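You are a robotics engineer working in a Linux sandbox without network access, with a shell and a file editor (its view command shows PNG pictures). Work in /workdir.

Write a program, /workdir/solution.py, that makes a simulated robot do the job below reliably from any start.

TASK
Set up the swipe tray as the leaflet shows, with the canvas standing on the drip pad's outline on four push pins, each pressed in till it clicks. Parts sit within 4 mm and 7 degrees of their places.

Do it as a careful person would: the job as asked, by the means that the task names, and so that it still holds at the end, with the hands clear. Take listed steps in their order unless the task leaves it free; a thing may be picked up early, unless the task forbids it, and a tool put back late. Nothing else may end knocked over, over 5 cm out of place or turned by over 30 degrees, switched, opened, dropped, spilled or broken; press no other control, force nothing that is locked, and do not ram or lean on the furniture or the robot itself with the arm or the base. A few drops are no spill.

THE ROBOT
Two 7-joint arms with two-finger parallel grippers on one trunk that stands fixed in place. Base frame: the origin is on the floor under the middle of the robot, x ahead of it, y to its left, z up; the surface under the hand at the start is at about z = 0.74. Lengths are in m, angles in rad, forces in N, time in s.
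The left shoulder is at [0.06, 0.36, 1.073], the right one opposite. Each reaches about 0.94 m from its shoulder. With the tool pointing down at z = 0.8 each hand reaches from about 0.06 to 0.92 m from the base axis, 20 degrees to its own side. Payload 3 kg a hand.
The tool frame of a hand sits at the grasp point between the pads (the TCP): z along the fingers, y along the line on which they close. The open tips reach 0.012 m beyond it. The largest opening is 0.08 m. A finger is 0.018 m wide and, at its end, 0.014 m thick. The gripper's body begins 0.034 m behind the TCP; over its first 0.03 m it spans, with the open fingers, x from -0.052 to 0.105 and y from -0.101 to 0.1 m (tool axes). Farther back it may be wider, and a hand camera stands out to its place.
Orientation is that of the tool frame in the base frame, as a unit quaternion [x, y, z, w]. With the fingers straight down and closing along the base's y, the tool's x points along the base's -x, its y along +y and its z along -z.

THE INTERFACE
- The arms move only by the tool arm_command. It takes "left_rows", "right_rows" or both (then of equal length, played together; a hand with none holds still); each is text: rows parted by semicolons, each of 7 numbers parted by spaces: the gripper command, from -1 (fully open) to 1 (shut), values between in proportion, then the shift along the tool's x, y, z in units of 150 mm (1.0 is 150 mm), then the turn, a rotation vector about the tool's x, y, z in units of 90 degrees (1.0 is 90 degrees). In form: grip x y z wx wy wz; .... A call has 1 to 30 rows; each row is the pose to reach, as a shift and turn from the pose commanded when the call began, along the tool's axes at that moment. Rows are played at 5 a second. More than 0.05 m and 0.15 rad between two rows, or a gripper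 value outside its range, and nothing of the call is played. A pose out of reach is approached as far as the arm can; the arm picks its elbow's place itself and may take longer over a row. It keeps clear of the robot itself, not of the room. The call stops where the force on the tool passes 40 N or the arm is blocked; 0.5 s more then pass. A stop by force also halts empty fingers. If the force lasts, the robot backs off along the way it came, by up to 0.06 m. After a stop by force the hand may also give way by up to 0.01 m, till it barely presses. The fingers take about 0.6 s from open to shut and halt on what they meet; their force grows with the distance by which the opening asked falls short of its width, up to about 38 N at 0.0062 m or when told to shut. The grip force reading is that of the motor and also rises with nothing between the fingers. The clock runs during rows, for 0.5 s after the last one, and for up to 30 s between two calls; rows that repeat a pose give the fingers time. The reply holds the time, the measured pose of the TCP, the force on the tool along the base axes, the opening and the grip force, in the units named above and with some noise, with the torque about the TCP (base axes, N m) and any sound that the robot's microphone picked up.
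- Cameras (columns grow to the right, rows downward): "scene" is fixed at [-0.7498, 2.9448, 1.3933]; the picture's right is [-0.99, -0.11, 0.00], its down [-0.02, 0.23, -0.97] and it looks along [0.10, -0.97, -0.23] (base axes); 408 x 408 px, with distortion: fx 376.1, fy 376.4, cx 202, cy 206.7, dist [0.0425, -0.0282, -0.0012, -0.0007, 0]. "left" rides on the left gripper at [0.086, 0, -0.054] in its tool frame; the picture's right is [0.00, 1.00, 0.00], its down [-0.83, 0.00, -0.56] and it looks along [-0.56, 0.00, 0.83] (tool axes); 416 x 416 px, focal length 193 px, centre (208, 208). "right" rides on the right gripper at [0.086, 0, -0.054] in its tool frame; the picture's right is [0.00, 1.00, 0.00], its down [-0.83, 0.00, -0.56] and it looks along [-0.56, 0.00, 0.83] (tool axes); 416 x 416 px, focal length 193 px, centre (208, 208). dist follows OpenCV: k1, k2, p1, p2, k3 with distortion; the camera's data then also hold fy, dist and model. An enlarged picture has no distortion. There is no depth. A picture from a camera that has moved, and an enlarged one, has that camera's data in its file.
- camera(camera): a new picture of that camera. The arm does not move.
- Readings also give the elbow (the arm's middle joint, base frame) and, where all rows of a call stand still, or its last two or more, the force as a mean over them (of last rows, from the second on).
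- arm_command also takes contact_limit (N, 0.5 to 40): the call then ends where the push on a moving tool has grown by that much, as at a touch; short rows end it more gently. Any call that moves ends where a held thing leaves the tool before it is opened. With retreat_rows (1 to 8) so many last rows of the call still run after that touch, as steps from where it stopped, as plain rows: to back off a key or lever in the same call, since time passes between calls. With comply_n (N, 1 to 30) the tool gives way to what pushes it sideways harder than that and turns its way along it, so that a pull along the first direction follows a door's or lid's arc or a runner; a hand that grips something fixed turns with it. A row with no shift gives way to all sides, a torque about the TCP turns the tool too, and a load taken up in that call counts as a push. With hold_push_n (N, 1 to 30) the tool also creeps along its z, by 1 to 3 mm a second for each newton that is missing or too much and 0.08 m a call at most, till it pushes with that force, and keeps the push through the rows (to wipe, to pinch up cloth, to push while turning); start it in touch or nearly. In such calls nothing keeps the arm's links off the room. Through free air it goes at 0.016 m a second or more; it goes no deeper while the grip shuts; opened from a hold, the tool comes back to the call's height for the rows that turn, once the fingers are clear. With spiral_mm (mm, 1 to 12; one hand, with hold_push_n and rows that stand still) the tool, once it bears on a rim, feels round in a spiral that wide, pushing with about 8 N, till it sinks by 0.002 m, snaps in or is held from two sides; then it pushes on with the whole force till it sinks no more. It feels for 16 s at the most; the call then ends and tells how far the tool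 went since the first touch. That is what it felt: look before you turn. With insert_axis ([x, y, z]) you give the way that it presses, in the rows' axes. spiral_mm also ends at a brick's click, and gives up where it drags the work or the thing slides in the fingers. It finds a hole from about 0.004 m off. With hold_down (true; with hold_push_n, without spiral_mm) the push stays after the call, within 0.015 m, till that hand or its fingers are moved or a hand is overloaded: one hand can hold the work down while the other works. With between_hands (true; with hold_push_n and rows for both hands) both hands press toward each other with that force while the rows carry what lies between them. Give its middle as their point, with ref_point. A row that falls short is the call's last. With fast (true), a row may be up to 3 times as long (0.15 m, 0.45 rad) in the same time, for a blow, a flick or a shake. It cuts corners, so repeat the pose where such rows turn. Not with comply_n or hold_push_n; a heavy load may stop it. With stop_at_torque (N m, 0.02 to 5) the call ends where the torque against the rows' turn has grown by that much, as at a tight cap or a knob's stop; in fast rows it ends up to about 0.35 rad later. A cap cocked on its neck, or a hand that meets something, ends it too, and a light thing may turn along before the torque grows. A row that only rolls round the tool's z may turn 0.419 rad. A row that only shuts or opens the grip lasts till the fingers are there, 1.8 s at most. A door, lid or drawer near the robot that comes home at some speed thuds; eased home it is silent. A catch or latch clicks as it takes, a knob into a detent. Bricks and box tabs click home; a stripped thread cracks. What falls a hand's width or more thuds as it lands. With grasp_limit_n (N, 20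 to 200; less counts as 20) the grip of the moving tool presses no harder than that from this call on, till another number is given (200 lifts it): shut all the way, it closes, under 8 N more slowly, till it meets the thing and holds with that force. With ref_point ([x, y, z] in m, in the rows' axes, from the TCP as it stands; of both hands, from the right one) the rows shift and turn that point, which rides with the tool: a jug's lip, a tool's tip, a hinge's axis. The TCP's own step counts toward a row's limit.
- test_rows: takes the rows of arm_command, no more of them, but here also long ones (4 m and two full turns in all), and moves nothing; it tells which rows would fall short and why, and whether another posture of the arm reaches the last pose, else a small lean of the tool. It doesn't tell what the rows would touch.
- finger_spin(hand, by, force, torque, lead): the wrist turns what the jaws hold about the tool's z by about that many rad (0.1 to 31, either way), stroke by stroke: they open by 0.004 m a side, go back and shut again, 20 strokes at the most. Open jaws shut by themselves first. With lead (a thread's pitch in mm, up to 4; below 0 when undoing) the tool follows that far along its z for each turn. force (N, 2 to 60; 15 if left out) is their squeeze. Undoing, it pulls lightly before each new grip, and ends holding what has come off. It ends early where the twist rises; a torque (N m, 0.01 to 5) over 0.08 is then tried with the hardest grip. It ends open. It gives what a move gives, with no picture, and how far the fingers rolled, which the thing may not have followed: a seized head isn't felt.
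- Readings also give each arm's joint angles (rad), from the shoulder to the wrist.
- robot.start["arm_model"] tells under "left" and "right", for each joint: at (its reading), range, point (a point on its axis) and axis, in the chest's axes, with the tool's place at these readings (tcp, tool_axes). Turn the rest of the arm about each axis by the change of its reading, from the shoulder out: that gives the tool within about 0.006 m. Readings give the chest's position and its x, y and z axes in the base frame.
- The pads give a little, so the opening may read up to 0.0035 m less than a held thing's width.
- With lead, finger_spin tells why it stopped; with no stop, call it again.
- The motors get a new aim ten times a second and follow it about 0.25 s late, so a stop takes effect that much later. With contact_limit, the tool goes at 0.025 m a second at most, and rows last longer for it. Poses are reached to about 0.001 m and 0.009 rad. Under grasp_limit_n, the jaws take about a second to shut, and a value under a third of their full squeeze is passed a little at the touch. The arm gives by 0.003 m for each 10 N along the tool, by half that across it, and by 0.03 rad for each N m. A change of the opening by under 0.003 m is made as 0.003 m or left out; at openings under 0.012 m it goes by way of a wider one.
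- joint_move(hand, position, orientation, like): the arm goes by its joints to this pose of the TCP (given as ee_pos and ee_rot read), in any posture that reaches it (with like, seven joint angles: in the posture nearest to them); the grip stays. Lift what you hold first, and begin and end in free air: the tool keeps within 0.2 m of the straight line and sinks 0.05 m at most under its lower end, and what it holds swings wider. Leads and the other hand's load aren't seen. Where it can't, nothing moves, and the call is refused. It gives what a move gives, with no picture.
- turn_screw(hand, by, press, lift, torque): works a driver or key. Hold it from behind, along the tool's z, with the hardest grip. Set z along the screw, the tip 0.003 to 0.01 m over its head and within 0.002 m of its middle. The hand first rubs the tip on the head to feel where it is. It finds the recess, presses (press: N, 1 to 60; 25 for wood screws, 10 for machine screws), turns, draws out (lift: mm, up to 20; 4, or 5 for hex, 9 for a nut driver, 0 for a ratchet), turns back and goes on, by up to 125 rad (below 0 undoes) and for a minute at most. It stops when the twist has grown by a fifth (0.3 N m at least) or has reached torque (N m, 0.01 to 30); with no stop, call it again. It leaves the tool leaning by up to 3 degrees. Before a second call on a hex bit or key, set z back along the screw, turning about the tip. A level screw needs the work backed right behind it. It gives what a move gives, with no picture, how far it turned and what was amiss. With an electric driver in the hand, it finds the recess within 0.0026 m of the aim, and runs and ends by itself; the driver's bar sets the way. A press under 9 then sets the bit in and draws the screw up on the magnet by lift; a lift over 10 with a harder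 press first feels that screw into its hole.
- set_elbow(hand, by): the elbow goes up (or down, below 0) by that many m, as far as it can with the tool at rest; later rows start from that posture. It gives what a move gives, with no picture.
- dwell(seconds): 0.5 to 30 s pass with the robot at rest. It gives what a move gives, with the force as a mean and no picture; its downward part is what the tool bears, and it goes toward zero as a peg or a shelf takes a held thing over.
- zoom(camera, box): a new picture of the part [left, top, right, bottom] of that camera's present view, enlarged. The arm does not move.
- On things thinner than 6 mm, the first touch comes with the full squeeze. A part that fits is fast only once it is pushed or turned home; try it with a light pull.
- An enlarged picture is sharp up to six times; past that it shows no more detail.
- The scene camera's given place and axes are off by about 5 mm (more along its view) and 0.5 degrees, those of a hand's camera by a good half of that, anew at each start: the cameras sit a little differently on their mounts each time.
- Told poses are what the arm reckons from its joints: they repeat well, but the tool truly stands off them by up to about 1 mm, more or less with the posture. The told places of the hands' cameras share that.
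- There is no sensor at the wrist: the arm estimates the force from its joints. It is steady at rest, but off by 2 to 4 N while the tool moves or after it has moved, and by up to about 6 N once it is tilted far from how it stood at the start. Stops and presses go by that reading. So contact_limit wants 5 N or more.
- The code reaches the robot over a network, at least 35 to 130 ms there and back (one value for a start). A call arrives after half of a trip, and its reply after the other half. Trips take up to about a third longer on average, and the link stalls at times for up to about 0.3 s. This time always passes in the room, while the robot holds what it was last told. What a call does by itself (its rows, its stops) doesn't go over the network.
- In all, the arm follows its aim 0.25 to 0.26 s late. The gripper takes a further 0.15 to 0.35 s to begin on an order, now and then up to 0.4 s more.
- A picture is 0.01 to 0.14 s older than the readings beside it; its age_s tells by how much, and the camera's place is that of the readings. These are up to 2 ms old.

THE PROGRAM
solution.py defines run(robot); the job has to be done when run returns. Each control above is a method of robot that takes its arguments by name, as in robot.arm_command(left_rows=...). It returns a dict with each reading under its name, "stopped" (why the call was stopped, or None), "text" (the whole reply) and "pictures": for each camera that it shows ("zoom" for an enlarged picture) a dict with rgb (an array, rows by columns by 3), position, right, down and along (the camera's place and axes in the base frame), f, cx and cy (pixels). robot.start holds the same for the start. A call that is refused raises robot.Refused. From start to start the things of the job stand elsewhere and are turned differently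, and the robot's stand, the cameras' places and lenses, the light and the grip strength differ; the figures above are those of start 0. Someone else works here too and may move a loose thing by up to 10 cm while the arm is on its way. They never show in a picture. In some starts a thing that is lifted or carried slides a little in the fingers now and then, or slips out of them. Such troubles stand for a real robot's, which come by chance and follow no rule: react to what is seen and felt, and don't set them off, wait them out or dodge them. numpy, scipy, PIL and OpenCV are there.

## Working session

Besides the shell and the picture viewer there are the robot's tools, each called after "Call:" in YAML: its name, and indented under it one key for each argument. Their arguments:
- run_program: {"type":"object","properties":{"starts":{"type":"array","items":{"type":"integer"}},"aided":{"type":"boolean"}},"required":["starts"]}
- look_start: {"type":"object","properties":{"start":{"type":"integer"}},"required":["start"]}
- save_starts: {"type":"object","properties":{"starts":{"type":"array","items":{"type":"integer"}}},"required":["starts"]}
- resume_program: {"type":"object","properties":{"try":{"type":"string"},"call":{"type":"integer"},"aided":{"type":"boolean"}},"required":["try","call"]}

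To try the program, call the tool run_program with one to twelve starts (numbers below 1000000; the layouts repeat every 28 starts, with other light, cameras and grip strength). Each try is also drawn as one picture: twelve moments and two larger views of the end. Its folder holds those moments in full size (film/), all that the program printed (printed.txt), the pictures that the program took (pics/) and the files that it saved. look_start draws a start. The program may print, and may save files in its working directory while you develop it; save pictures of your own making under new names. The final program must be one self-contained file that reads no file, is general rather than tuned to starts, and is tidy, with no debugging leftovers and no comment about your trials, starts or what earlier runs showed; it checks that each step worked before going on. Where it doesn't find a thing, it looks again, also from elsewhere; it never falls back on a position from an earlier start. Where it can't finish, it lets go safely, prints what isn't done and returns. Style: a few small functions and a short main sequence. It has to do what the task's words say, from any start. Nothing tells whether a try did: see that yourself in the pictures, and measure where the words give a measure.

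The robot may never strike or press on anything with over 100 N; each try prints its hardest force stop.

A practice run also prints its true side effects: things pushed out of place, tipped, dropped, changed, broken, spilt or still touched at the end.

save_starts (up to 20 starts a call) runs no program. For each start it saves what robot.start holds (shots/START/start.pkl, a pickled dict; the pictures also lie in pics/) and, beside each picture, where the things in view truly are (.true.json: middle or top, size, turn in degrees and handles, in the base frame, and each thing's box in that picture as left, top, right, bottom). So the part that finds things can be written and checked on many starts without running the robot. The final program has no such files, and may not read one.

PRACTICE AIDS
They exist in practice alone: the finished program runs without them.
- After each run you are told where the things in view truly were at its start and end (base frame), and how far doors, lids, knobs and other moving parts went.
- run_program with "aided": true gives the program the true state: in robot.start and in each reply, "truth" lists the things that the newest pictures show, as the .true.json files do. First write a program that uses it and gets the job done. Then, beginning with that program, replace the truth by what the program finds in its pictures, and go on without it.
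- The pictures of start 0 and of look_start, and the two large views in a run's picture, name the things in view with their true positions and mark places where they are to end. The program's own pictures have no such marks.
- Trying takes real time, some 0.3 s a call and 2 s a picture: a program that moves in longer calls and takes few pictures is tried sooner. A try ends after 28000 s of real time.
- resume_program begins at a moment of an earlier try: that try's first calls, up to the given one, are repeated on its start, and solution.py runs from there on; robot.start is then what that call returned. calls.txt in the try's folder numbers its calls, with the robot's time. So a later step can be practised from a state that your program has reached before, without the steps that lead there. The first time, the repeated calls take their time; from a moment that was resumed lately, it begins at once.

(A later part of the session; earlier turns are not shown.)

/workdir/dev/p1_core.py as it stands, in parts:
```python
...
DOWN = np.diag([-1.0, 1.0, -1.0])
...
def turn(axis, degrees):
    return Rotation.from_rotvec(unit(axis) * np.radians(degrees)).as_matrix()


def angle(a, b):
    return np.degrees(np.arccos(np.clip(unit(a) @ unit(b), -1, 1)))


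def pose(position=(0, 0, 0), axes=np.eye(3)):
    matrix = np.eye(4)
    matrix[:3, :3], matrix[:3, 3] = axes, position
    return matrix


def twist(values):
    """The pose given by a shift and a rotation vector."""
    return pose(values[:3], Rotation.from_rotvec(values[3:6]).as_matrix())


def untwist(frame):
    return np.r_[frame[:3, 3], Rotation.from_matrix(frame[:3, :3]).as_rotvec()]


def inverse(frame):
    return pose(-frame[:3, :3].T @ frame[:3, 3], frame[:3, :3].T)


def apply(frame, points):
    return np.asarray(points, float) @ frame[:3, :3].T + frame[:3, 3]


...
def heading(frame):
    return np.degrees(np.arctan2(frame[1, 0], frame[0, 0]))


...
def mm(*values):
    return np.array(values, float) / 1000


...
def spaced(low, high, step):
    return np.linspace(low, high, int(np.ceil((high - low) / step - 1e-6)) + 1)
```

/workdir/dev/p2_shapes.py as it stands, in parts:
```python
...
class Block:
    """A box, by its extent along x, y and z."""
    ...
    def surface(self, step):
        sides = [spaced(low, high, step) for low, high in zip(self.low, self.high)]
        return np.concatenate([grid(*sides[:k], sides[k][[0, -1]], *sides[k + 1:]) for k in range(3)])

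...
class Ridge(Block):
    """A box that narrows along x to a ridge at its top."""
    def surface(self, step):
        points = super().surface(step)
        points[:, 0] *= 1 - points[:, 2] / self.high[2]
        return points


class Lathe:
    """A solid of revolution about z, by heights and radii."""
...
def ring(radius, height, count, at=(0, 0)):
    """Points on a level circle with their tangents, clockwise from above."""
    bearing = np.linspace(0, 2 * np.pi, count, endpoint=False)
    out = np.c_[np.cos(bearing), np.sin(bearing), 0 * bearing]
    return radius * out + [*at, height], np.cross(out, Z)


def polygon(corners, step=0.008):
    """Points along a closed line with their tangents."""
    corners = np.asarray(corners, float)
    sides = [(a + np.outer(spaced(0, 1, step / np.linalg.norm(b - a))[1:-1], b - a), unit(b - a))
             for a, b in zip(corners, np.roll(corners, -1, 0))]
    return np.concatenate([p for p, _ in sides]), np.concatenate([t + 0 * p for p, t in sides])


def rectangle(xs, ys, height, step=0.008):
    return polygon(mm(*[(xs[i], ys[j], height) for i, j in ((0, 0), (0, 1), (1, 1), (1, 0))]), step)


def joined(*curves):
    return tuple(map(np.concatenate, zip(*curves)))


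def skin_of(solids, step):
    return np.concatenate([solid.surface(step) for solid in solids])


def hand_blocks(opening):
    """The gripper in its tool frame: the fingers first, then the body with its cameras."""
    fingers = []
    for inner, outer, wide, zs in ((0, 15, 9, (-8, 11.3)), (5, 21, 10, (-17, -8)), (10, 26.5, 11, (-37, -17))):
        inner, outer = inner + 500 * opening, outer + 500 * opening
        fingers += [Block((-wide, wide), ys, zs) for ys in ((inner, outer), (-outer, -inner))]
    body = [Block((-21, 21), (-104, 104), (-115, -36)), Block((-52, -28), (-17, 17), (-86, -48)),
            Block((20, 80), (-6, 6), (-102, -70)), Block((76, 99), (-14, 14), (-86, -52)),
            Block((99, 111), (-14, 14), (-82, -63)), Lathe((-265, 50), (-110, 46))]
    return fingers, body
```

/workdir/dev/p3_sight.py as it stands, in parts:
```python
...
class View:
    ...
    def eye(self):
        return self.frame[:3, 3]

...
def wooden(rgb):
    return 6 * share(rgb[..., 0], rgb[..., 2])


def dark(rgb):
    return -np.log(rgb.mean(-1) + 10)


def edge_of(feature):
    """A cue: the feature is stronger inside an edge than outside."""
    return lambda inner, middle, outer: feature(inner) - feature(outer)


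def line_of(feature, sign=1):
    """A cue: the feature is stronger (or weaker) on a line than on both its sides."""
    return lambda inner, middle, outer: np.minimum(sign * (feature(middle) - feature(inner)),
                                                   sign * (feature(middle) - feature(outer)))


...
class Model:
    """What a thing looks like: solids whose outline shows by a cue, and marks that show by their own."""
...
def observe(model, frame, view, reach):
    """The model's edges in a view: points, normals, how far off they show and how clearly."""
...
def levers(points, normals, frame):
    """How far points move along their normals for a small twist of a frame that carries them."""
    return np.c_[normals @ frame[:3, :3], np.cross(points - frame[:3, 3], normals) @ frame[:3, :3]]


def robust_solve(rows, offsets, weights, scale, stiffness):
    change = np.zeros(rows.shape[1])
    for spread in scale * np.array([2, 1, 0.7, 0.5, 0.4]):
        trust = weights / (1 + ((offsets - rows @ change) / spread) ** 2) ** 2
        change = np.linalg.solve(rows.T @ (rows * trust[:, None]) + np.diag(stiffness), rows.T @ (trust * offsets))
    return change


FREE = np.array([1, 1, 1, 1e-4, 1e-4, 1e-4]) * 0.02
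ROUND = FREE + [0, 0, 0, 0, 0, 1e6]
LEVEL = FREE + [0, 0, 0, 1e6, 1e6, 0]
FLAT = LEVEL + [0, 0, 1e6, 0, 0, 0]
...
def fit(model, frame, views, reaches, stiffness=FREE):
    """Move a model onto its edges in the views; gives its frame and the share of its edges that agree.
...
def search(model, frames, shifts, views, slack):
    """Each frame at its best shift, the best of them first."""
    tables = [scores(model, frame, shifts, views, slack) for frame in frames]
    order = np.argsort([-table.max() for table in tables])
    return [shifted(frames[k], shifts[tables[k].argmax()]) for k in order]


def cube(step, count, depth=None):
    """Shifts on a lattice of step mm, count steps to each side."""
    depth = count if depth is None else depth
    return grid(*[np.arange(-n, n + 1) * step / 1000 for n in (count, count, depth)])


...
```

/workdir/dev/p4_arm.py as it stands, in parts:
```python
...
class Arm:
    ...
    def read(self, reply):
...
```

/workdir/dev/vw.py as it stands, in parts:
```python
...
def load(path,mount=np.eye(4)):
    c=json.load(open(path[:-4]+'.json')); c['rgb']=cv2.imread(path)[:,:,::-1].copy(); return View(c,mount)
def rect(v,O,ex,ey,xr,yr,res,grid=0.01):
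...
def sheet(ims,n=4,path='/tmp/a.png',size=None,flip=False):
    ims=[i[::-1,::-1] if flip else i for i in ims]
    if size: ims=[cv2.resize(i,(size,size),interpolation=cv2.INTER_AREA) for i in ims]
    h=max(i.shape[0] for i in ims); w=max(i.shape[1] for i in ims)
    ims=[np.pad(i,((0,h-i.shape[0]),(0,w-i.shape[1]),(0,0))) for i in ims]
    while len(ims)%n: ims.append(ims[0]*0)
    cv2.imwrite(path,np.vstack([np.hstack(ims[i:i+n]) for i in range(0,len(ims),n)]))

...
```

View /workdir/start0/pics/000_scene.png

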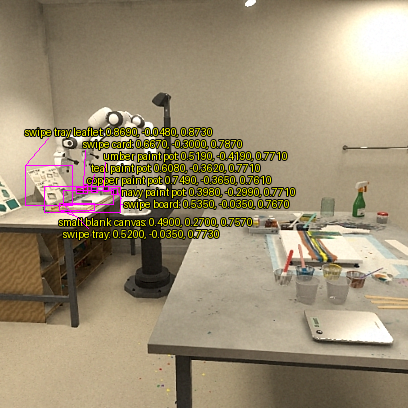

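```bash
cd /workdir; python3 - <<'E'
from dev.vw import *
ims=[]
for n in (0,7,13):
    s=pickle.load(open(f'shots/{n}/start.pkl','rb'))
    for side in ('left','right'):
        ims.append(cv2.resize(s['pictures'][side]['rgb'][:,:,::-1],None,fx=1.3,fy=1.3,interpolation=cv2.INTER_CUBIC))
sheet(ims,2,flip=True)
E
cat shots/0/pics/000_left.true.json | python3 -c "
import json,sys
for t in json.load(sys.stdin)['things']: print(t)"
```

```text
{'name': 'small blank canvas', 'centre': [0.49, 0.27, 0.757], 'size': [0.203, 0.152, 0.017], 'yaw': 0.0, 'tilt': 0, 'foot_top_z': [0.749, 0.766], 'box': [102, 7, 231, 170]}
{'name': 'white paint pot', 'centre': [0.516, -0.283, 0.771], 'size': [0.05, 0.05, 0.045], 'yaw': 25.0, 'tilt': 0, 'foot_top_z': [0.749, 0.794]}
{'name': 'copper paint pot', 'centre': [0.749, -0.365, 0.761], 'size': [0.05, 0.05, 0.045], 'yaw': 46.0, 'tilt': 80, 'foot_top_z': [0.728, 0.794]}
{'name': 'teal paint pot', 'centre': [0.608, -0.362, 0.771], 'size': [0.05, 0.05, 0.045], 'yaw': -77.0, 'tilt': 0, 'foot_top_z': [0.749, 0.794]}
{'name': 'navy paint pot', 'centre': [0.398, -0.299, 0.771], 'size': [0.05, 0.05, 0.045], 'yaw': -76.0, 'tilt': 0, 'foot_top_z': [0.749, 0.794]}
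{'name': 'umber paint pot', 'centre': [0.519, -0.419, 0.771], 'size': [0.05, 0.05, 0.045], 'yaw': 114.0, 'tilt': 0, 'foot_top_z': [0.749, 0.794]}
{'name': 'swipe card', 'centre': [0.667, -0.3, 0.787], 'size': [0.008, 0.07, 0.076], 'yaw': 0.0, 'tilt': 3, 'foot_top_z': [0.749, 0.825]}
{'name': 'dotting stylus', 'centre': [0.665, -0.396, 0.814], 'size': [0.009, 0.009, 0.13], 'yaw': -90.0, 'tilt': 1, 'foot_top_z': [0.749, 0.879]}
{'name': 'giant push pin', 'centre': [0.512, 0.399, 0.752], 'size': [0.025, 0.025, 0.033], 'yaw': 14.0, 'tilt': 94, 'foot_top_z': [0.735, 0.768], 'box': [247, 110, 269, 131]}
{'name': 'giant push pin', 'centre': [0.652, 0.423, 0.752], 'size': [0.025, 0.025, 0.033], 'yaw': 70.0, 'tilt': 94, 'foot_top_z': [0.733, 0.77], 'box': [254, 186, 270, 203]}
{'name': 'giant push pin', 'centre': [0.671, 0.253, 0.761], 'size': [0.025, 0.025, 0.033], 'yaw': -122.0, 'tilt': 94, 'foot_top_z': [0.744, 0.777], 'box': [166, 200, 182, 215]}
{'name': 'giant push pin', 'centre': [0.719, 0.332, 0.756], 'size': [0.025, 0.025, 0.033], 'yaw': -25.0, 'tilt': 180, 'foot_top_z': [0.74, 0.773], 'box': [209, 215, 220, 230]}
{'name': 'swipe tray', 'centre': [0.52, -0.035, 0.773], 'size': [0.38, 0.28, 0.049], 'yaw': -90.0, 'tilt': 0, 'foot_top_z': [0.749, 0.798], 'box': [0, 0, 126, 202]}
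{'name': 'swipe board', 'centre': [0.535, -0.035, 0.767], 'size': [0.82, 0.33, 0.054], 'yaw': -90.0, 'tilt': 0, 'foot_top_z': [0.74, 0.794], 'box': [0, 0, 254, 214]}
{'name': 'swipe tray leaflet', 'centre': [0.869, -0.048, 0.873], 'size': [0.42, 0.193, 0.265], 'yaw': -91.0, 'tilt': 0, 'foot_top_z': [0.74, 1.005], 'box': [0, 237, 155, 364]}
```

View /tmp/a.png

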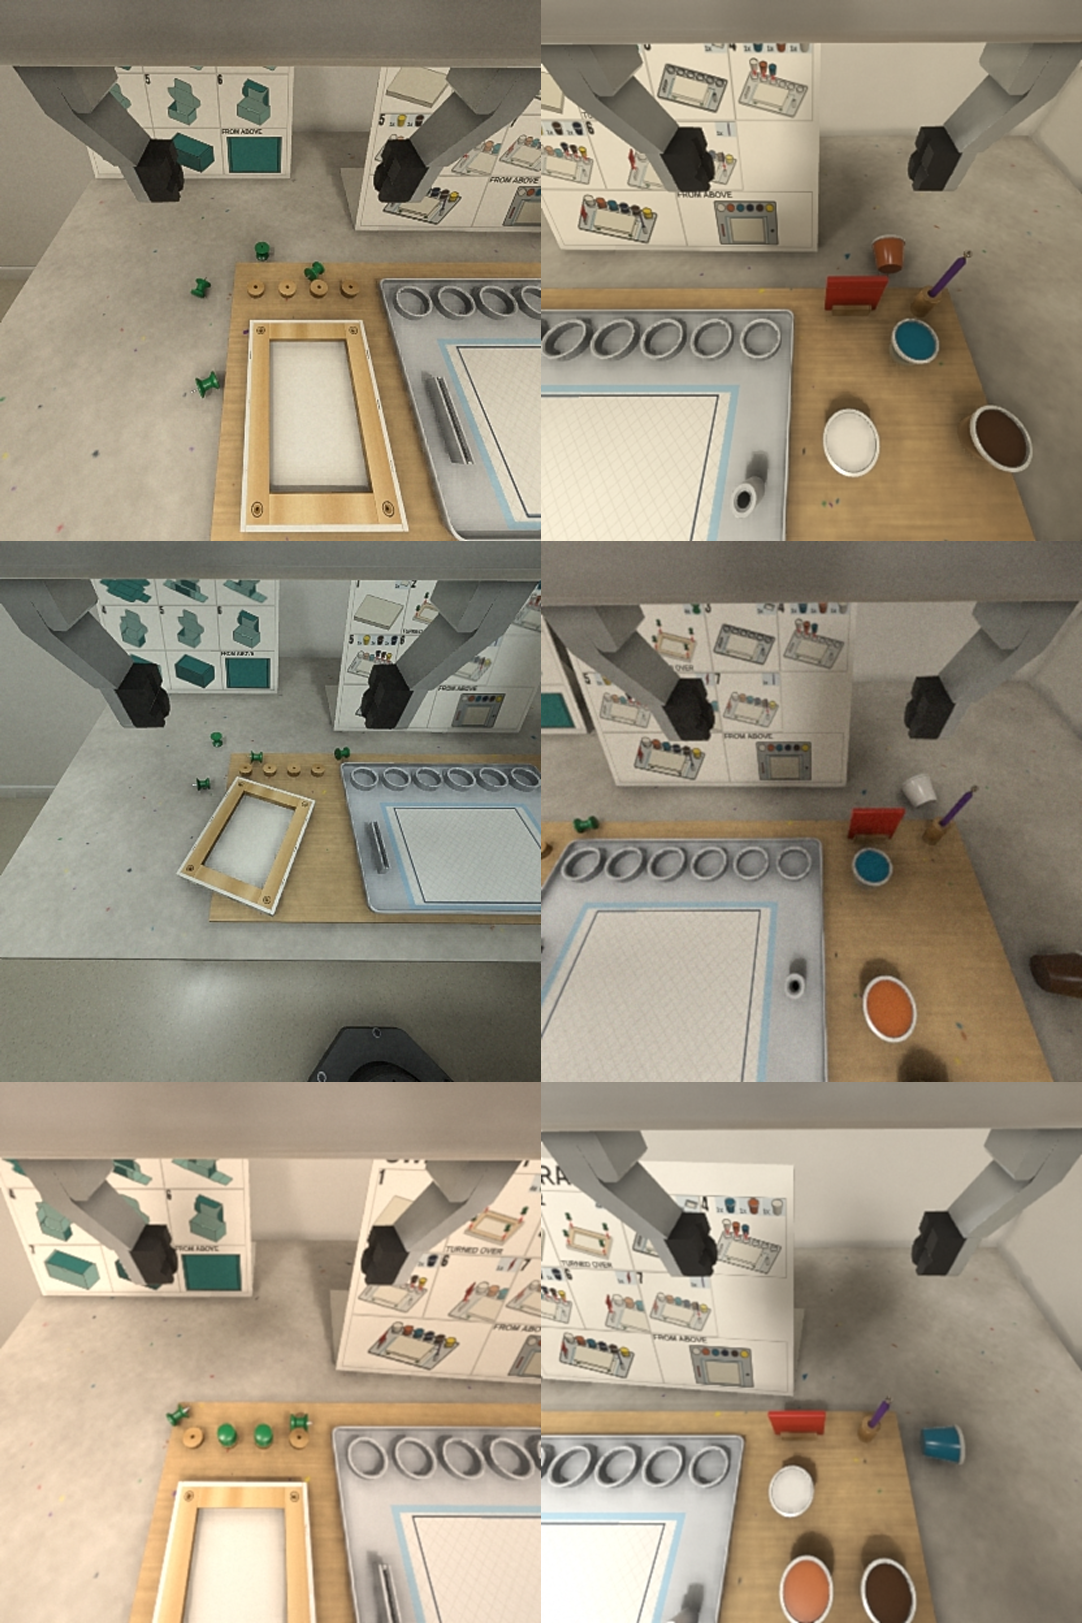

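```bash
cd /workdir
python3 - <<'E'
from dev.vw import *
o=pickle.load(open('runs/012_start7/o.pkl','rb'))
s=o['left']; print(s.keys()); 
for k in s: 
    v=s[k]; print(k,type(v),len(v) if hasattr(v,'__len__') else '')
P=s['pad']
vs=[mk(v) for v in s['cal']]; ws=[mk(v) for v in s['wide']] if isinstance(s['wide'],list) else [mk(s['wide'])]
wr=o['right']['wide']; wr=[mk(v) for v in wr] if isinstance(wr,list) else [mk(wr)]
ims=[rect(vs[0],P[:3,3],-P[:3,1],-P[:3,0],(-0.2,0.2),(-0.2,0.12),0.0006,0.02), cv2.resize(bgr(ws[0]),(533,533))[::-1,::-1]]
ims+=[cv2.resize(bgr(mk(o['right']['survey'][1])),(533,533))[::-1,::-1],cv2.resize(bgr(wr[0]),(533,533))[::-1,::-1]]
sheet(ims,2)
E
```

```text
dict_keys(['cal', 'tool', 'mount', 'pad', 'survey', 'wide', 'truth', 'close'])
cal <class 'list'> 4
tool <class 'numpy.ndarray'> 4
mount <class 'numpy.ndarray'> 4
pad <class 'numpy.ndarray'> 4
survey <class 'list'> 2
wide <class 'dict'> 6
truth <class 'list'> 13
close <class 'list'> 5
```

View /tmp/a.png

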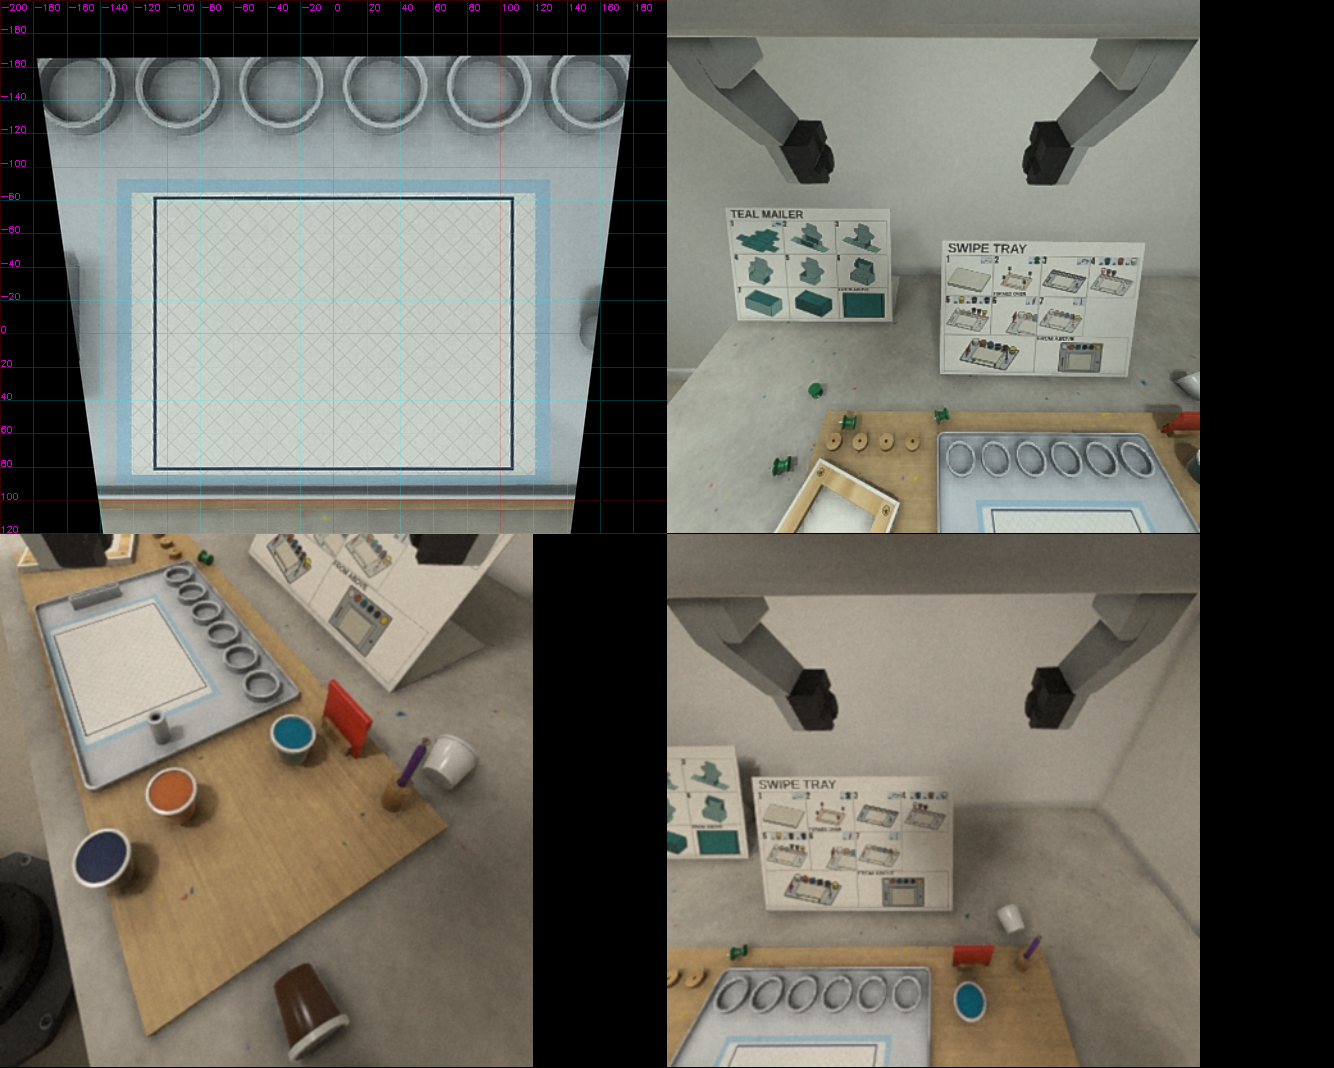

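```bash
cd /workdir; python3 - <<'E'
from dev.lay import *
R={}
for n,(tr,fr) in L.items():
    tray=np.array([t for t in tr if t['name']=='swipe tray'][0]['centre'])-[0.043,0,0]
    for t in tr:
        k='pot' if 'pot' in t['name'] else t['name']
        R.setdefault(k,[]).append([*((np.array(t['centre'])-tray)[:2]*1000),t['centre'][2]*1000,t['yaw'],t['tilt']])
    R.setdefault('pad',[]).append([*tray*1000,0,0])
for k,v in R.items(): v=np.array(v); print(k,len(v),v.min(0).round(),v.max(0).round())
print(np.array(R['pad'])[:,:2].round().tolist())
print(sorted(set(np.array(R['pot'])[:,4])),sorted(set(np.array(R['giant push pin'])[:,4])),sorted(set(np.array(R['small blank canvas'])[:,4])))
# wall
o=pickle.load(open('runs/012_start7/o.pkl','rb')); v=mk(o['right']['wide'])
for (u,w) in ((1098-667,806-534),(1190-667,890-534),(950-667,803-534)):
    px=np.array([416-u*416/533,416-w*416/533]); d=v.frame[:3,:3]@np.r_[(px-v.centre)/v.focal,1]; p=v.eye+d*(0.74-v.eye[2])/d[2]; print(p,p-o['right']['pad'][:3,3])
E
```

```text
small blank canvas 28 [ -60.  292.  757. -177.    0.] [ 35. 413. 757. 177.   4.]
pot 158 [-133. -462.  761. -180.    0.] [ 272. -234.  771.  180.   80.]
swipe card 28 [ 190. -265.  787.    0.    2.] [ 190. -265.  787.    0.    3.]
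dotting stylus 27 [ 187. -361.  814.  -90.    1.] [ 188. -361.  814.  -90.    1.]
giant push pin 112 [ -73.  -25.  752. -177.    0.] [306. 495. 768. 180. 180.]
swipe tray 28 [ 43.   0. 773. -90.   0.] [ 43.   0. 773. -90.   0.]
swipe board 28 [ 58.   0. 767. -90.   0.] [ 58.   0. 767. -90.   0.]
swipe tray leaflet 26 [ 342.  -70.  873. -102.    0.] [396.  39. 873. -75.   0.]
pad 28 [377. -85. 773.   0.   0.] [577. 115. 773.   0.   0.]
[[477.0, -35.0], [377.0, -85.0], [427.0, -35.0], [377.0, -35.0], [477.0, 15.0], [477.0, 115.0], [527.0, 65.0], [527.0, 15.0], [577.0, -35.0], [377.0, 15.0], [527.0, 15.0], [477.0, -35.0], [477.0, -85.0], [427.0, -35.0], [427.0, 115.0], [577.0, -35.0], [477.0, -35.0], [527.0, -85.0], [427.0, 65.0], [477.0, -35.0], [477.0, 15.0], [477.0, 65.0], [577.0, 65.0], [377.0, 65.0], [527.0, -85.0], [477.0, -35.0], [477.0, -35.0], [477.0, -85.0]]
[np.float64(0.0), np.float64(80.0)] [np.float64(0.0), np.float64(39.0), np.float64(66.0), np.float64(90.0), np.float64(94.0), np.float64(96.0), np.float64(97.0), np.float64(180.0)] [np.float64(0.0), np.float64(4.0)]
[ 1.1956 -0.7462  0.74  ] [ 0.6687 -0.7605 -0.0133]
[ 0.8752 -0.8002  0.74  ] [ 0.3483 -0.8145 -0.0133]
[ 1.2197 -0.2396  0.74  ] [ 0.6928 -0.2539 -0.0133]
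```

```bash
cd /workdir; cat > dev/p4b_ground.py <<'E'


# ---------------------------------------------------------------- room to move

@functools.cache
def hand_points(opening):
    fingers, body = hand_blocks(opening)
    return skin_of(fingers, 0.004), skin_of(body, 0.01)


def carried(frames, points):
    return points @ frames[:, :3, :3].transpose(0, 2, 1) + frames[:, None, :3, 3]


def opening_for(width, margin):
    return np.minimum(width + (1.5 * margin + 4) / 1000, 0.08)


class Ground:
    """A map of the height of all things, in cells of 1 mm, widened by several margins (mm)."""
    CORNER, SIZE = np.array([0.0, -1.0]), np.array([1300, 2000])

    def __init__(self, things, table):
        heights = np.full(self.SIZE, table, np.float32)
        for thing in things:
            points = apply(thing.frame, thing.model.skin).astype(np.float32)
            np.maximum.at(heights, self.cells(points), points[:, 2])
        self.layers = {}
        for margin in range(1, 17):
            shape = cv2.MORPH_RECT if margin % 2 else cv2.MORPH_CROSS
            heights = cv2.dilate(heights, cv2.getStructuringElement(shape, (3, 3)))
            if margin in (2, 4, 8, 16):
                self.layers[margin] = heights

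    def cells(self, points):
        cells = np.clip(((points[..., :2] - self.CORNER) * 1000).astype(int), 0, self.SIZE - 1)
        return cells[..., 0], cells[..., 1]

    def height(self, points, margin=2):
        return self.layers[margin][self.cells(points)]

    def clears(self, points, margin, above):
        return (points[..., 2] > self.height(points, margin) + above).all(-1)

    def room(self, tools, widths):
        """For each pose of a hand round a thing that wide: the margin left to its fingers, 0 if none."""
        fingers, body = hand_points(0)
        sides = np.sign(fingers[:, 1:2] + 1e-9) / 2
        room = np.zeros(len(tools), int)
        for trying in np.array_split(np.arange(len(tools)), len(tools) // 500 + 1):
            for margin in (2, 4, 8):
                spread = opening_for(widths[trying], margin)[:, None] * tools[trying, :3, 1]
                trying = trying[self.clears(carried(tools[trying], fingers) + sides * spread[:, None], margin, 0.0015)]
                trying = trying[self.clears(carried(tools[trying], body), 2 * margin, margin / 500)]
                room[trying] = margin
        return room
E
python3 - <<'E'
import re
p='/workdir/dev/p2_shapes.py'; s=open(p).read()
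s=s.replace("""        inner, outer = inner + 500 * opening, outer + 500 * opening
""","""        inner, outer = inner + 500 * opening + 0.01, outer + 500 * opening
""")
open(p,'w').write(s)
p='/workdir/dev/p4b_ground.py'; s=open(p).read()
s=s.replace("np.sign(fingers[:, 1:2] + 1e-9) / 2","np.sign(fingers[:, 1:2]) / 2"); open(p,'w').write(s)
p='/workdir/dev/p3_sight.py'; s=open(p).read()
s=s.replace('''def dark(rgb):''','''def bluish(rgb):
    return -wooden(rgb)


def dark(rgb):''')
open(p,'w').write(s)
E
cat > dev/p5_things.py <<'E'


# ---------------------------------------------------------------- the things of the job
# The board's frame has its origin in the middle of the pad's outline, with the wells toward +x.

TABLE, BOARD_TOP, TRAY_FLOOR = -12.8, -3.8, -0.8
PAINTS = {"white": (1, 1, 1), "copper": (0.8, 0.42, 0.22), "teal": (0.1, 0.48, 0.62),
          "navy": (0.15, 0.16, 0.32), "umber": (0.3, 0.2, 0.13), "yellow": (1, 0.85, 0.2)}
WELLS = {colour: (143.5, 150 - 60 * k) for k, colour in enumerate(PAINTS)}
SLOT, TUBE = (0, 158), (0, -158)
CARD_HOLDER, STYLUS_HOLDER = (190, -265), (188, -361)
SOCKETS = [(168, y) for y in (234, 281, 328, 375)]
HOLES = [(x, y) for x in (-86.5, 86.5) for y in (-61, 61)]

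OUTLINE = (rectangle((-81.1, 81.1), (-107.1, 107.1), 0), line_of(dark), 0.0022)
PAD = Model([Block((-90, 90), (-130, 130), (-1, 0))], marks=[OUTLINE])
BOARD = Model(
    [Block((-107, 223), (-410, 410), (TABLE, BOARD_TOP)), Block((-97, 183), (-190, 190), (BOARD_TOP, TRAY_FLOOR)),
     Block((-92, 92), (-130, 130), (TRAY_FLOOR, 0)),
     *[Block((x - 2, x + 2), (-190, 190), (0, 12)) for x in (-95, 181)],
     *[Block((-97, 183), (y - 2, y + 2), (0, 12)) for y in (-188, 188)],
     Block((-40, 40), (152.5, 163.5), (0, 22)), Lathe((0, 10), (45, 10), at=TUBE),
     Block((181, 197), (-292, -238), (BOARD_TOP, 12)), Lathe((BOARD_TOP, 10), (41, 10), at=STYLUS_HOLDER),
     *[Lathe((0, 24.3), (14, 24.3), at=well) for well in WELLS.values()],
     *[Lathe((BOARD_TOP, 12.7), (9, 12.7), at=socket) for socket in SOCKETS]],
    marks=[OUTLINE, (rectangle((-92.5, 92.5), (-130, 130), 0), edge_of(bluish), 0),
           (rectangle((-107, 223), (-410, 410), BOARD_TOP, 0.016), edge_of(wooden), 0),
           (joined(*[ring(0.0229, 0.014, 16, mm(*well)) for well in WELLS.values()]), line_of(dark, -1), 0.002)])
LEAFLET = Model([Ridge((-96, 96), (-210, 210), (0, 265))], marks=[
    (polygon(mm((-96, -210, 2), (-96, 210, 2), (0, 210, 265), (0, -210, 265)), 0.016), any_edge, 0)])
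LIMITS = Model([Block((-400, 400), (y - 2, y + 2), (699, 700)) for y in (-780, 900)])


class Part(Model):
    """A model of something to be handled, with the tilts at which it rests and the ways to grip it."""

    def __init__(self, solids, cue, marks=(), *, tilts, grasps, loose=(), tint=None, round=True, squeeze=200):
        super().__init__(solids, cue, marks)
        self.tint, self.round, self.squeeze = tint, round, squeeze
        self.stiffness = ROUND if round else FREE
        self.hover = max(0.05, self.radius) * Z
        yaws = spaced(0, 360, 20 if self.radius < 0.04 else 10)[1:]
        self.attitudes = np.array([pose(axes=turn(Z, yaw) @ turn(Y, tilt)) for tilt in tilts
                                   for yaw in (yaws if tilt % 180 or not round else [0])])
        self.spins = np.array([pose(axes=turn(Z, spin)) for spin in range(0, 360, 15 if round else 180)])
        self.grasps, self.widths, self.efforts = map(np.array, zip(*[self.centred(*grasp) for grasp in [*grasps, *loose]]))
        self.firm = np.arange(len(self.grasps)) < len(grasps)

    def centred(self, tool, effort):
        """A grasp set midway on what lies between its pads, with the width of that."""
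        x, y, z = apply(inverse(tool), self.skin).T
        y = y[(np.abs(x) < 0.009) & (np.abs(y) < 0.04) & (z > -0.008) & (z < 0.011)]
        return tool @ pose((y.min() + y.max()) / 2 * Y), np.ptp(y), effort

    def depth(self, attitude):
        """How far the part's middle lies above the floor that it rests on."""
        return -apply(attitude, self.solids[0].surface(0.004))[:, 2].min() + attitude[2, 3]


class Thing:
    """Something on the table, by its model and its frame."""

    def __init__(self, name, model, frame):
        self.name, self.model, self.frame = name, model, frame

    @property
    def place(self):
        return self.frame[:3, 3]

    @property
    def tilt(self):
        return angle(self.frame[:3, 2], Z)


def grasps_at(points, pitches, backs, rolls=(0,), yaw=0, effort=0):
    """Tool poses on points of a part with their effort: pitched, rolled, and drawn back by some mm."""
    return [(pose(mm(*point), turn(Z, yaw) @ turn(Y, pitch) @ DOWN @ turn(Z, roll)) @ pose(mm(0, 0, -back)),
             effort + (back / 12) ** 2 + (back / 11) ** 6)
            for point, pitch, back, roll in itertools.product(points, pitches, backs, rolls)]


def along_z(*heights):
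    return [(0, 0, height) for height in heights]


SIDEWAYS = (-120, -105, -90, -75, -60, 60, 75, 90, 105, 120)
PIN_HEAD = ((-11.5, 12.35), (-9.65, 12.35), (-6, 6), (3.5, 6), (7.4, 11.05), (10.35, 11.05), (11.5, 0.2))
PIN = Part([Lathe(*PIN_HEAD), Lathe((-21.5, 0.1), (-18, 1.1), (-11, 1.1))], edge_of(green), tint=green,
           tilts=(0, 40, 94, 180),
           grasps=grasps_at(along_z(8.9), (0, -5, 5, *range(10, 131, 10), *range(-130, 0, 10)), (0, 6.5))
           + grasps_at(along_z(-10.5), range(90, 271, 10), (4, 7.5), effort=0.5),
           loose=grasps_at(along_z(0, -8, 8), SIDEWAYS, (7, 10.3, 14.2), range(-75, 91, 15)))
POT = Part([Lathe((-22.5, 17.7), (18, 23.2), (18.1, 25), (22.4, 25), (22.5, 22.2))], any_edge, tilts=(0, 80, 180),
           grasps=grasps_at(along_z(20), range(0, 360, 10), (0, 5)), squeeze=20,
           loose=grasps_at(along_z(0), SIDEWAYS, (5,), (0, 90)))
CARD = Part([Block((-3.5, 3.5), (-34.3, 34.3), (22.5, 37.6)), Block((-0.8, 0.8), (-35, 35), (-37.3, 23))], edge_of(red),
            tint=red, tilts=(88,), round=False,
            grasps=grasps_at([(0, y, 30) for y in (0, -20, 20)], (0, *range(-45, 46, 10)), (0,), (0, 180), yaw=90)
            + grasps_at(along_z(30), (*range(30, 91, 10), *range(-90, -29, 10)), (10, 11), effort=5))
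STYLUS = Part([Lathe((-65, 1), (-50, 4.35), (47.7, 4.35), (54.2, 1.4), (57, 1.4), (58, 3), (61, 4), (64, 2.6), (65, 0.2))],
              edge_of(purple), tint=purple, tilts=(90,), grasps=grasps_at(along_z(38, 15), (0, *range(-85, 90, 10)), (0, 9.5)))


@functools.cache
def canvas_model(pinned):
    """The canvas with pins in these holes. Its z axis points out of its back, its x axis along its length."""
    solids = [*[Block((-101.5, 101.5), ys, (-8.5, 8.5)) for ys in ((-76, -50), (50, 76))],
              *[Block(xs, (-76, 76), (-8.5, 8.5)) for xs in ((-101.5, -75.5), (75.5, 101.5))],
              Block((-101, 101), (-75.5, 75.5), (-8.4, -6.5)),
              *[Lathe(*np.add(PIN_HEAD, (20, 0)), at=hole) for hole in pinned]]
    marks = [(rectangle((-96.5, 96.5), (-71, 71), 8.5), edge_of(wooden), 0)]
    marks += [(ring(0.005, 0.0085, 12, mm(*hole)), line_of(dark), 0.001) for hole in HOLES if hole not in pinned]
    grasps = grasps_at([(88.5, y, 0) for y in (0, -25, 25)], (0,), (8,), (0, 180), yaw=90, effort=0.3)
    grasps += grasps_at([(x, 63, 0) for x in (0, -40, 40)], (0,), (8,), (0, 180))
    return Part(solids, any_edge, marks, tilts=(0,), round=False, grasps=grasps)


def fingertips():
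    """The edges of the two open finger pads that the hand's own camera sees."""
    edges = [((8.8, 41.5, 10.25), (8.8, 47.5, 10.25), Z), ((8.8, 49.4, -3), (8.8, 49.4, 8), Y),
             ((-8.8, 41.5, -4.8), (-8.8, 46.5, -4.8), -Z), ((-8.8, 40.1, -3.5), (-8.8, 40.1, 0.5), -Y)]
    lines = [(np.linspace(mm(*start), mm(*end), 6) * mirror, np.tile(np.cross(out * mirror, X), (6, 1)))
             for start, end, out in edges for mirror in ([1, 1, 1], [1, -1, 1])]
    return Model([Block((-9, 9), (-50, 50), (-5, 10))], marks=[(joined(*lines), edge_of(dark), 0)])


FINGERTIPS = fingertips()


def solve_mount(pad, views, tool, fingers):
    """The true place of a camera on its mount, the pad's frame and the misfit, from views of the pad and the fingers."""
    mount = np.eye(4)
    for reach in mm(12, 8, 5, 3, 2, 1.5):
        found = []
        for view in views + [fingers]:
            view.frame = view.told @ mount
            if view is fingers:
                points, normals, offsets, weights = observe(FINGERTIPS, tool, view, min(reach, 0.008))
                moves, weights = np.zeros((len(points), 6)), 400 * weights
            else:
                points, normals, offsets, weights = observe(PAD, pad, view, reach)
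                moves = levers(points, normals, pad)
            found.append((np.c_[-levers(points, normals, view.frame), moves], offsets, weights))
        rows, offsets, weights = joined(*found)
        change = robust_solve(rows, offsets, weights, max(reach, 0.003), np.r_[FREE, LEVEL])
        mount, pad = mount @ twist(change[:6]), pad @ twist(change[6:])
    return mount, pad, np.sqrt(np.average((offsets - rows @ change) ** 2, weights=weights + 1e-9))
E
python3 - <<'E'
import time; t=time.time()
from dev.vw import *
print(time.time()-t)
for m in (PIN,POT,CARD,STYLUS,canvas_model(())): print(len(m.grasps),m.firm.sum(),np.unique((m.widths*1000).round()),len(m.attitudes),m.radius)
for n in (2,7):
  o=pickle.load(open(f'runs/012_start{n}/o.pkl','rb'))
  for side in ('left','right'):
    s=o[side]; P=s['pad']
    for v in [mk(s['wide'])]+[mk(x) for x in s['survey']]+[mk(x) for x in s['cal'][:3]]:
        f,a=fit(BOARD,P@twist([0.004,-0.003,0,0,0,0.01]),[v],(8,5,3,2,1.5),FLAT); print(n,side,round(a,2),(untwist(inverse(P)@f)*1000)[[0,1,5]].round(1),end=' | ')
    print()
  v=mk(o['left']['wide']); P=o['left']['pad']; t=time.time()
  base=P@pose(mm(430,250,TABLE)); 
  for yc in (0,500):
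    base=P@pose(mm(450,yc,TABLE))
    st=search(LEAFLET,[base@pose(axes=turn(Z,y)) for y in range(-20,21,4)],cube(10,20,0),[v],0.008)[:3]
    print([(lambda f,a:((f[:3,3]*1000).round(),round(heading(f),1),round(a,2)))(*fit(LEAFLET,s,[v],(12,8,6,5),FLAT)) for s in st],time.time()-t)
  print([(t['centre'],t['yaw']) for t in o['left']['truth'] if 'leaflet' in t['name']])
E
```

```text
0.7642462253570557
1176 96 [ 9. 10. 13. 16. 17. 18. 19. 20. 21. 22. 23. 24. 25. 26. 27. 28. 29. 30. 31. 32. 33. 34.] 38 0.021500232556881795
92 72 [44. 45. 50. 51. 52. 58. 60.] 20 0.033567245940052934
94 94 [ 7. 69. 70.] 36 0.05115593807174295
76 76 [9.] 36 0.06500769185258004
12 12 [26.] 36 0.1270846174798508
2 left 0.49 [ 1.1 -0.3  0.6] | 2 left 0.73 [ 0.3  0.8 -1.9] | 2 left 0.63 [1.6 1.4 0.2] | 2 left 0.73 [ 0.2  0.1 -0.7] | 2 left 0.69 [ 0.1 -0.1  0.2] | 2 left 0.7 [-0.1  0.2  0.3] | 
2 right 0.51 [0.7 0.3 1.4] | 2 right 0.76 [ 0.3 -0.1  0.5] | 2 right 0.7 [ 1.2 -0.2  0.1] | 2 right 0.73 [0.1 0.2 0.3] | 2 right 0.69 [0.4 0.5 0.6] | 2 right 0.7 [-0.2 -0.4 -0.2] | 
[(array([822., -45., 741.]), np.float64(-1.9), np.float64(0.63)), (array([823., -45., 741.]), np.float64(-1.9), np.float64(0.63)), (array([804., -35., 741.]), np.float64(7.4), np.float64(0.28))] 0.04407215118408203
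[(array([1007.,  471.,  741.]), np.float64(-8.8), np.float64(0.35)), (array([1005.,  469.,  741.]), np.float64(-9.7), np.float64(0.36)), (array([981., 459., 741.]), np.float64(-12.9), np.float64(0.35))] 0.08429622650146484
[]
7 left 0.53 [ 1.2 -1.9  1.3] | 7 left 0.7 [ 0.7  0.2 -0.9] | 7 left 0.67 [ 1.1 -0.3  0.3] | 7 left 0.73 [ 0.2  0.2 -0.4] | 7 left 0.65 [-0.1  0.   0.6] | 7 left 0.67 [0.1 0.1 1.3] | 
7 right 0.47 [1.  0.1 1.9] | 7 right 0.71 [ 0.6 -0.2  1.1] | 7 right 0.57 [ 1.4 -0.1  0.6] | 7 right 0.71 [0.1 0.4 1.1] | 7 right 0.65 [0.3 0.5 0.3] | 7 right 0.67 [-0.2 -0.5 -0. ] | 
[(array([925., -12., 740.]), np.float64(-0.4), np.float64(0.62)), (array([925., -12., 740.]), np.float64(-0.4), np.float64(0.62)), (array([914.,  -5., 740.]), np.float64(6.6), np.float64(0.36))] 0.05467963218688965
[(array([1103.,  518.,  740.]), np.float64(-9.7), np.float64(0.36)), (array([1103.,  521.,  740.]), np.float64(-8.5), np.float64(0.33)), (array([1074.,  531.,  740.]), np.float64(-0.1), np.float64(0.58))] 0.10661125183105469
[]
```

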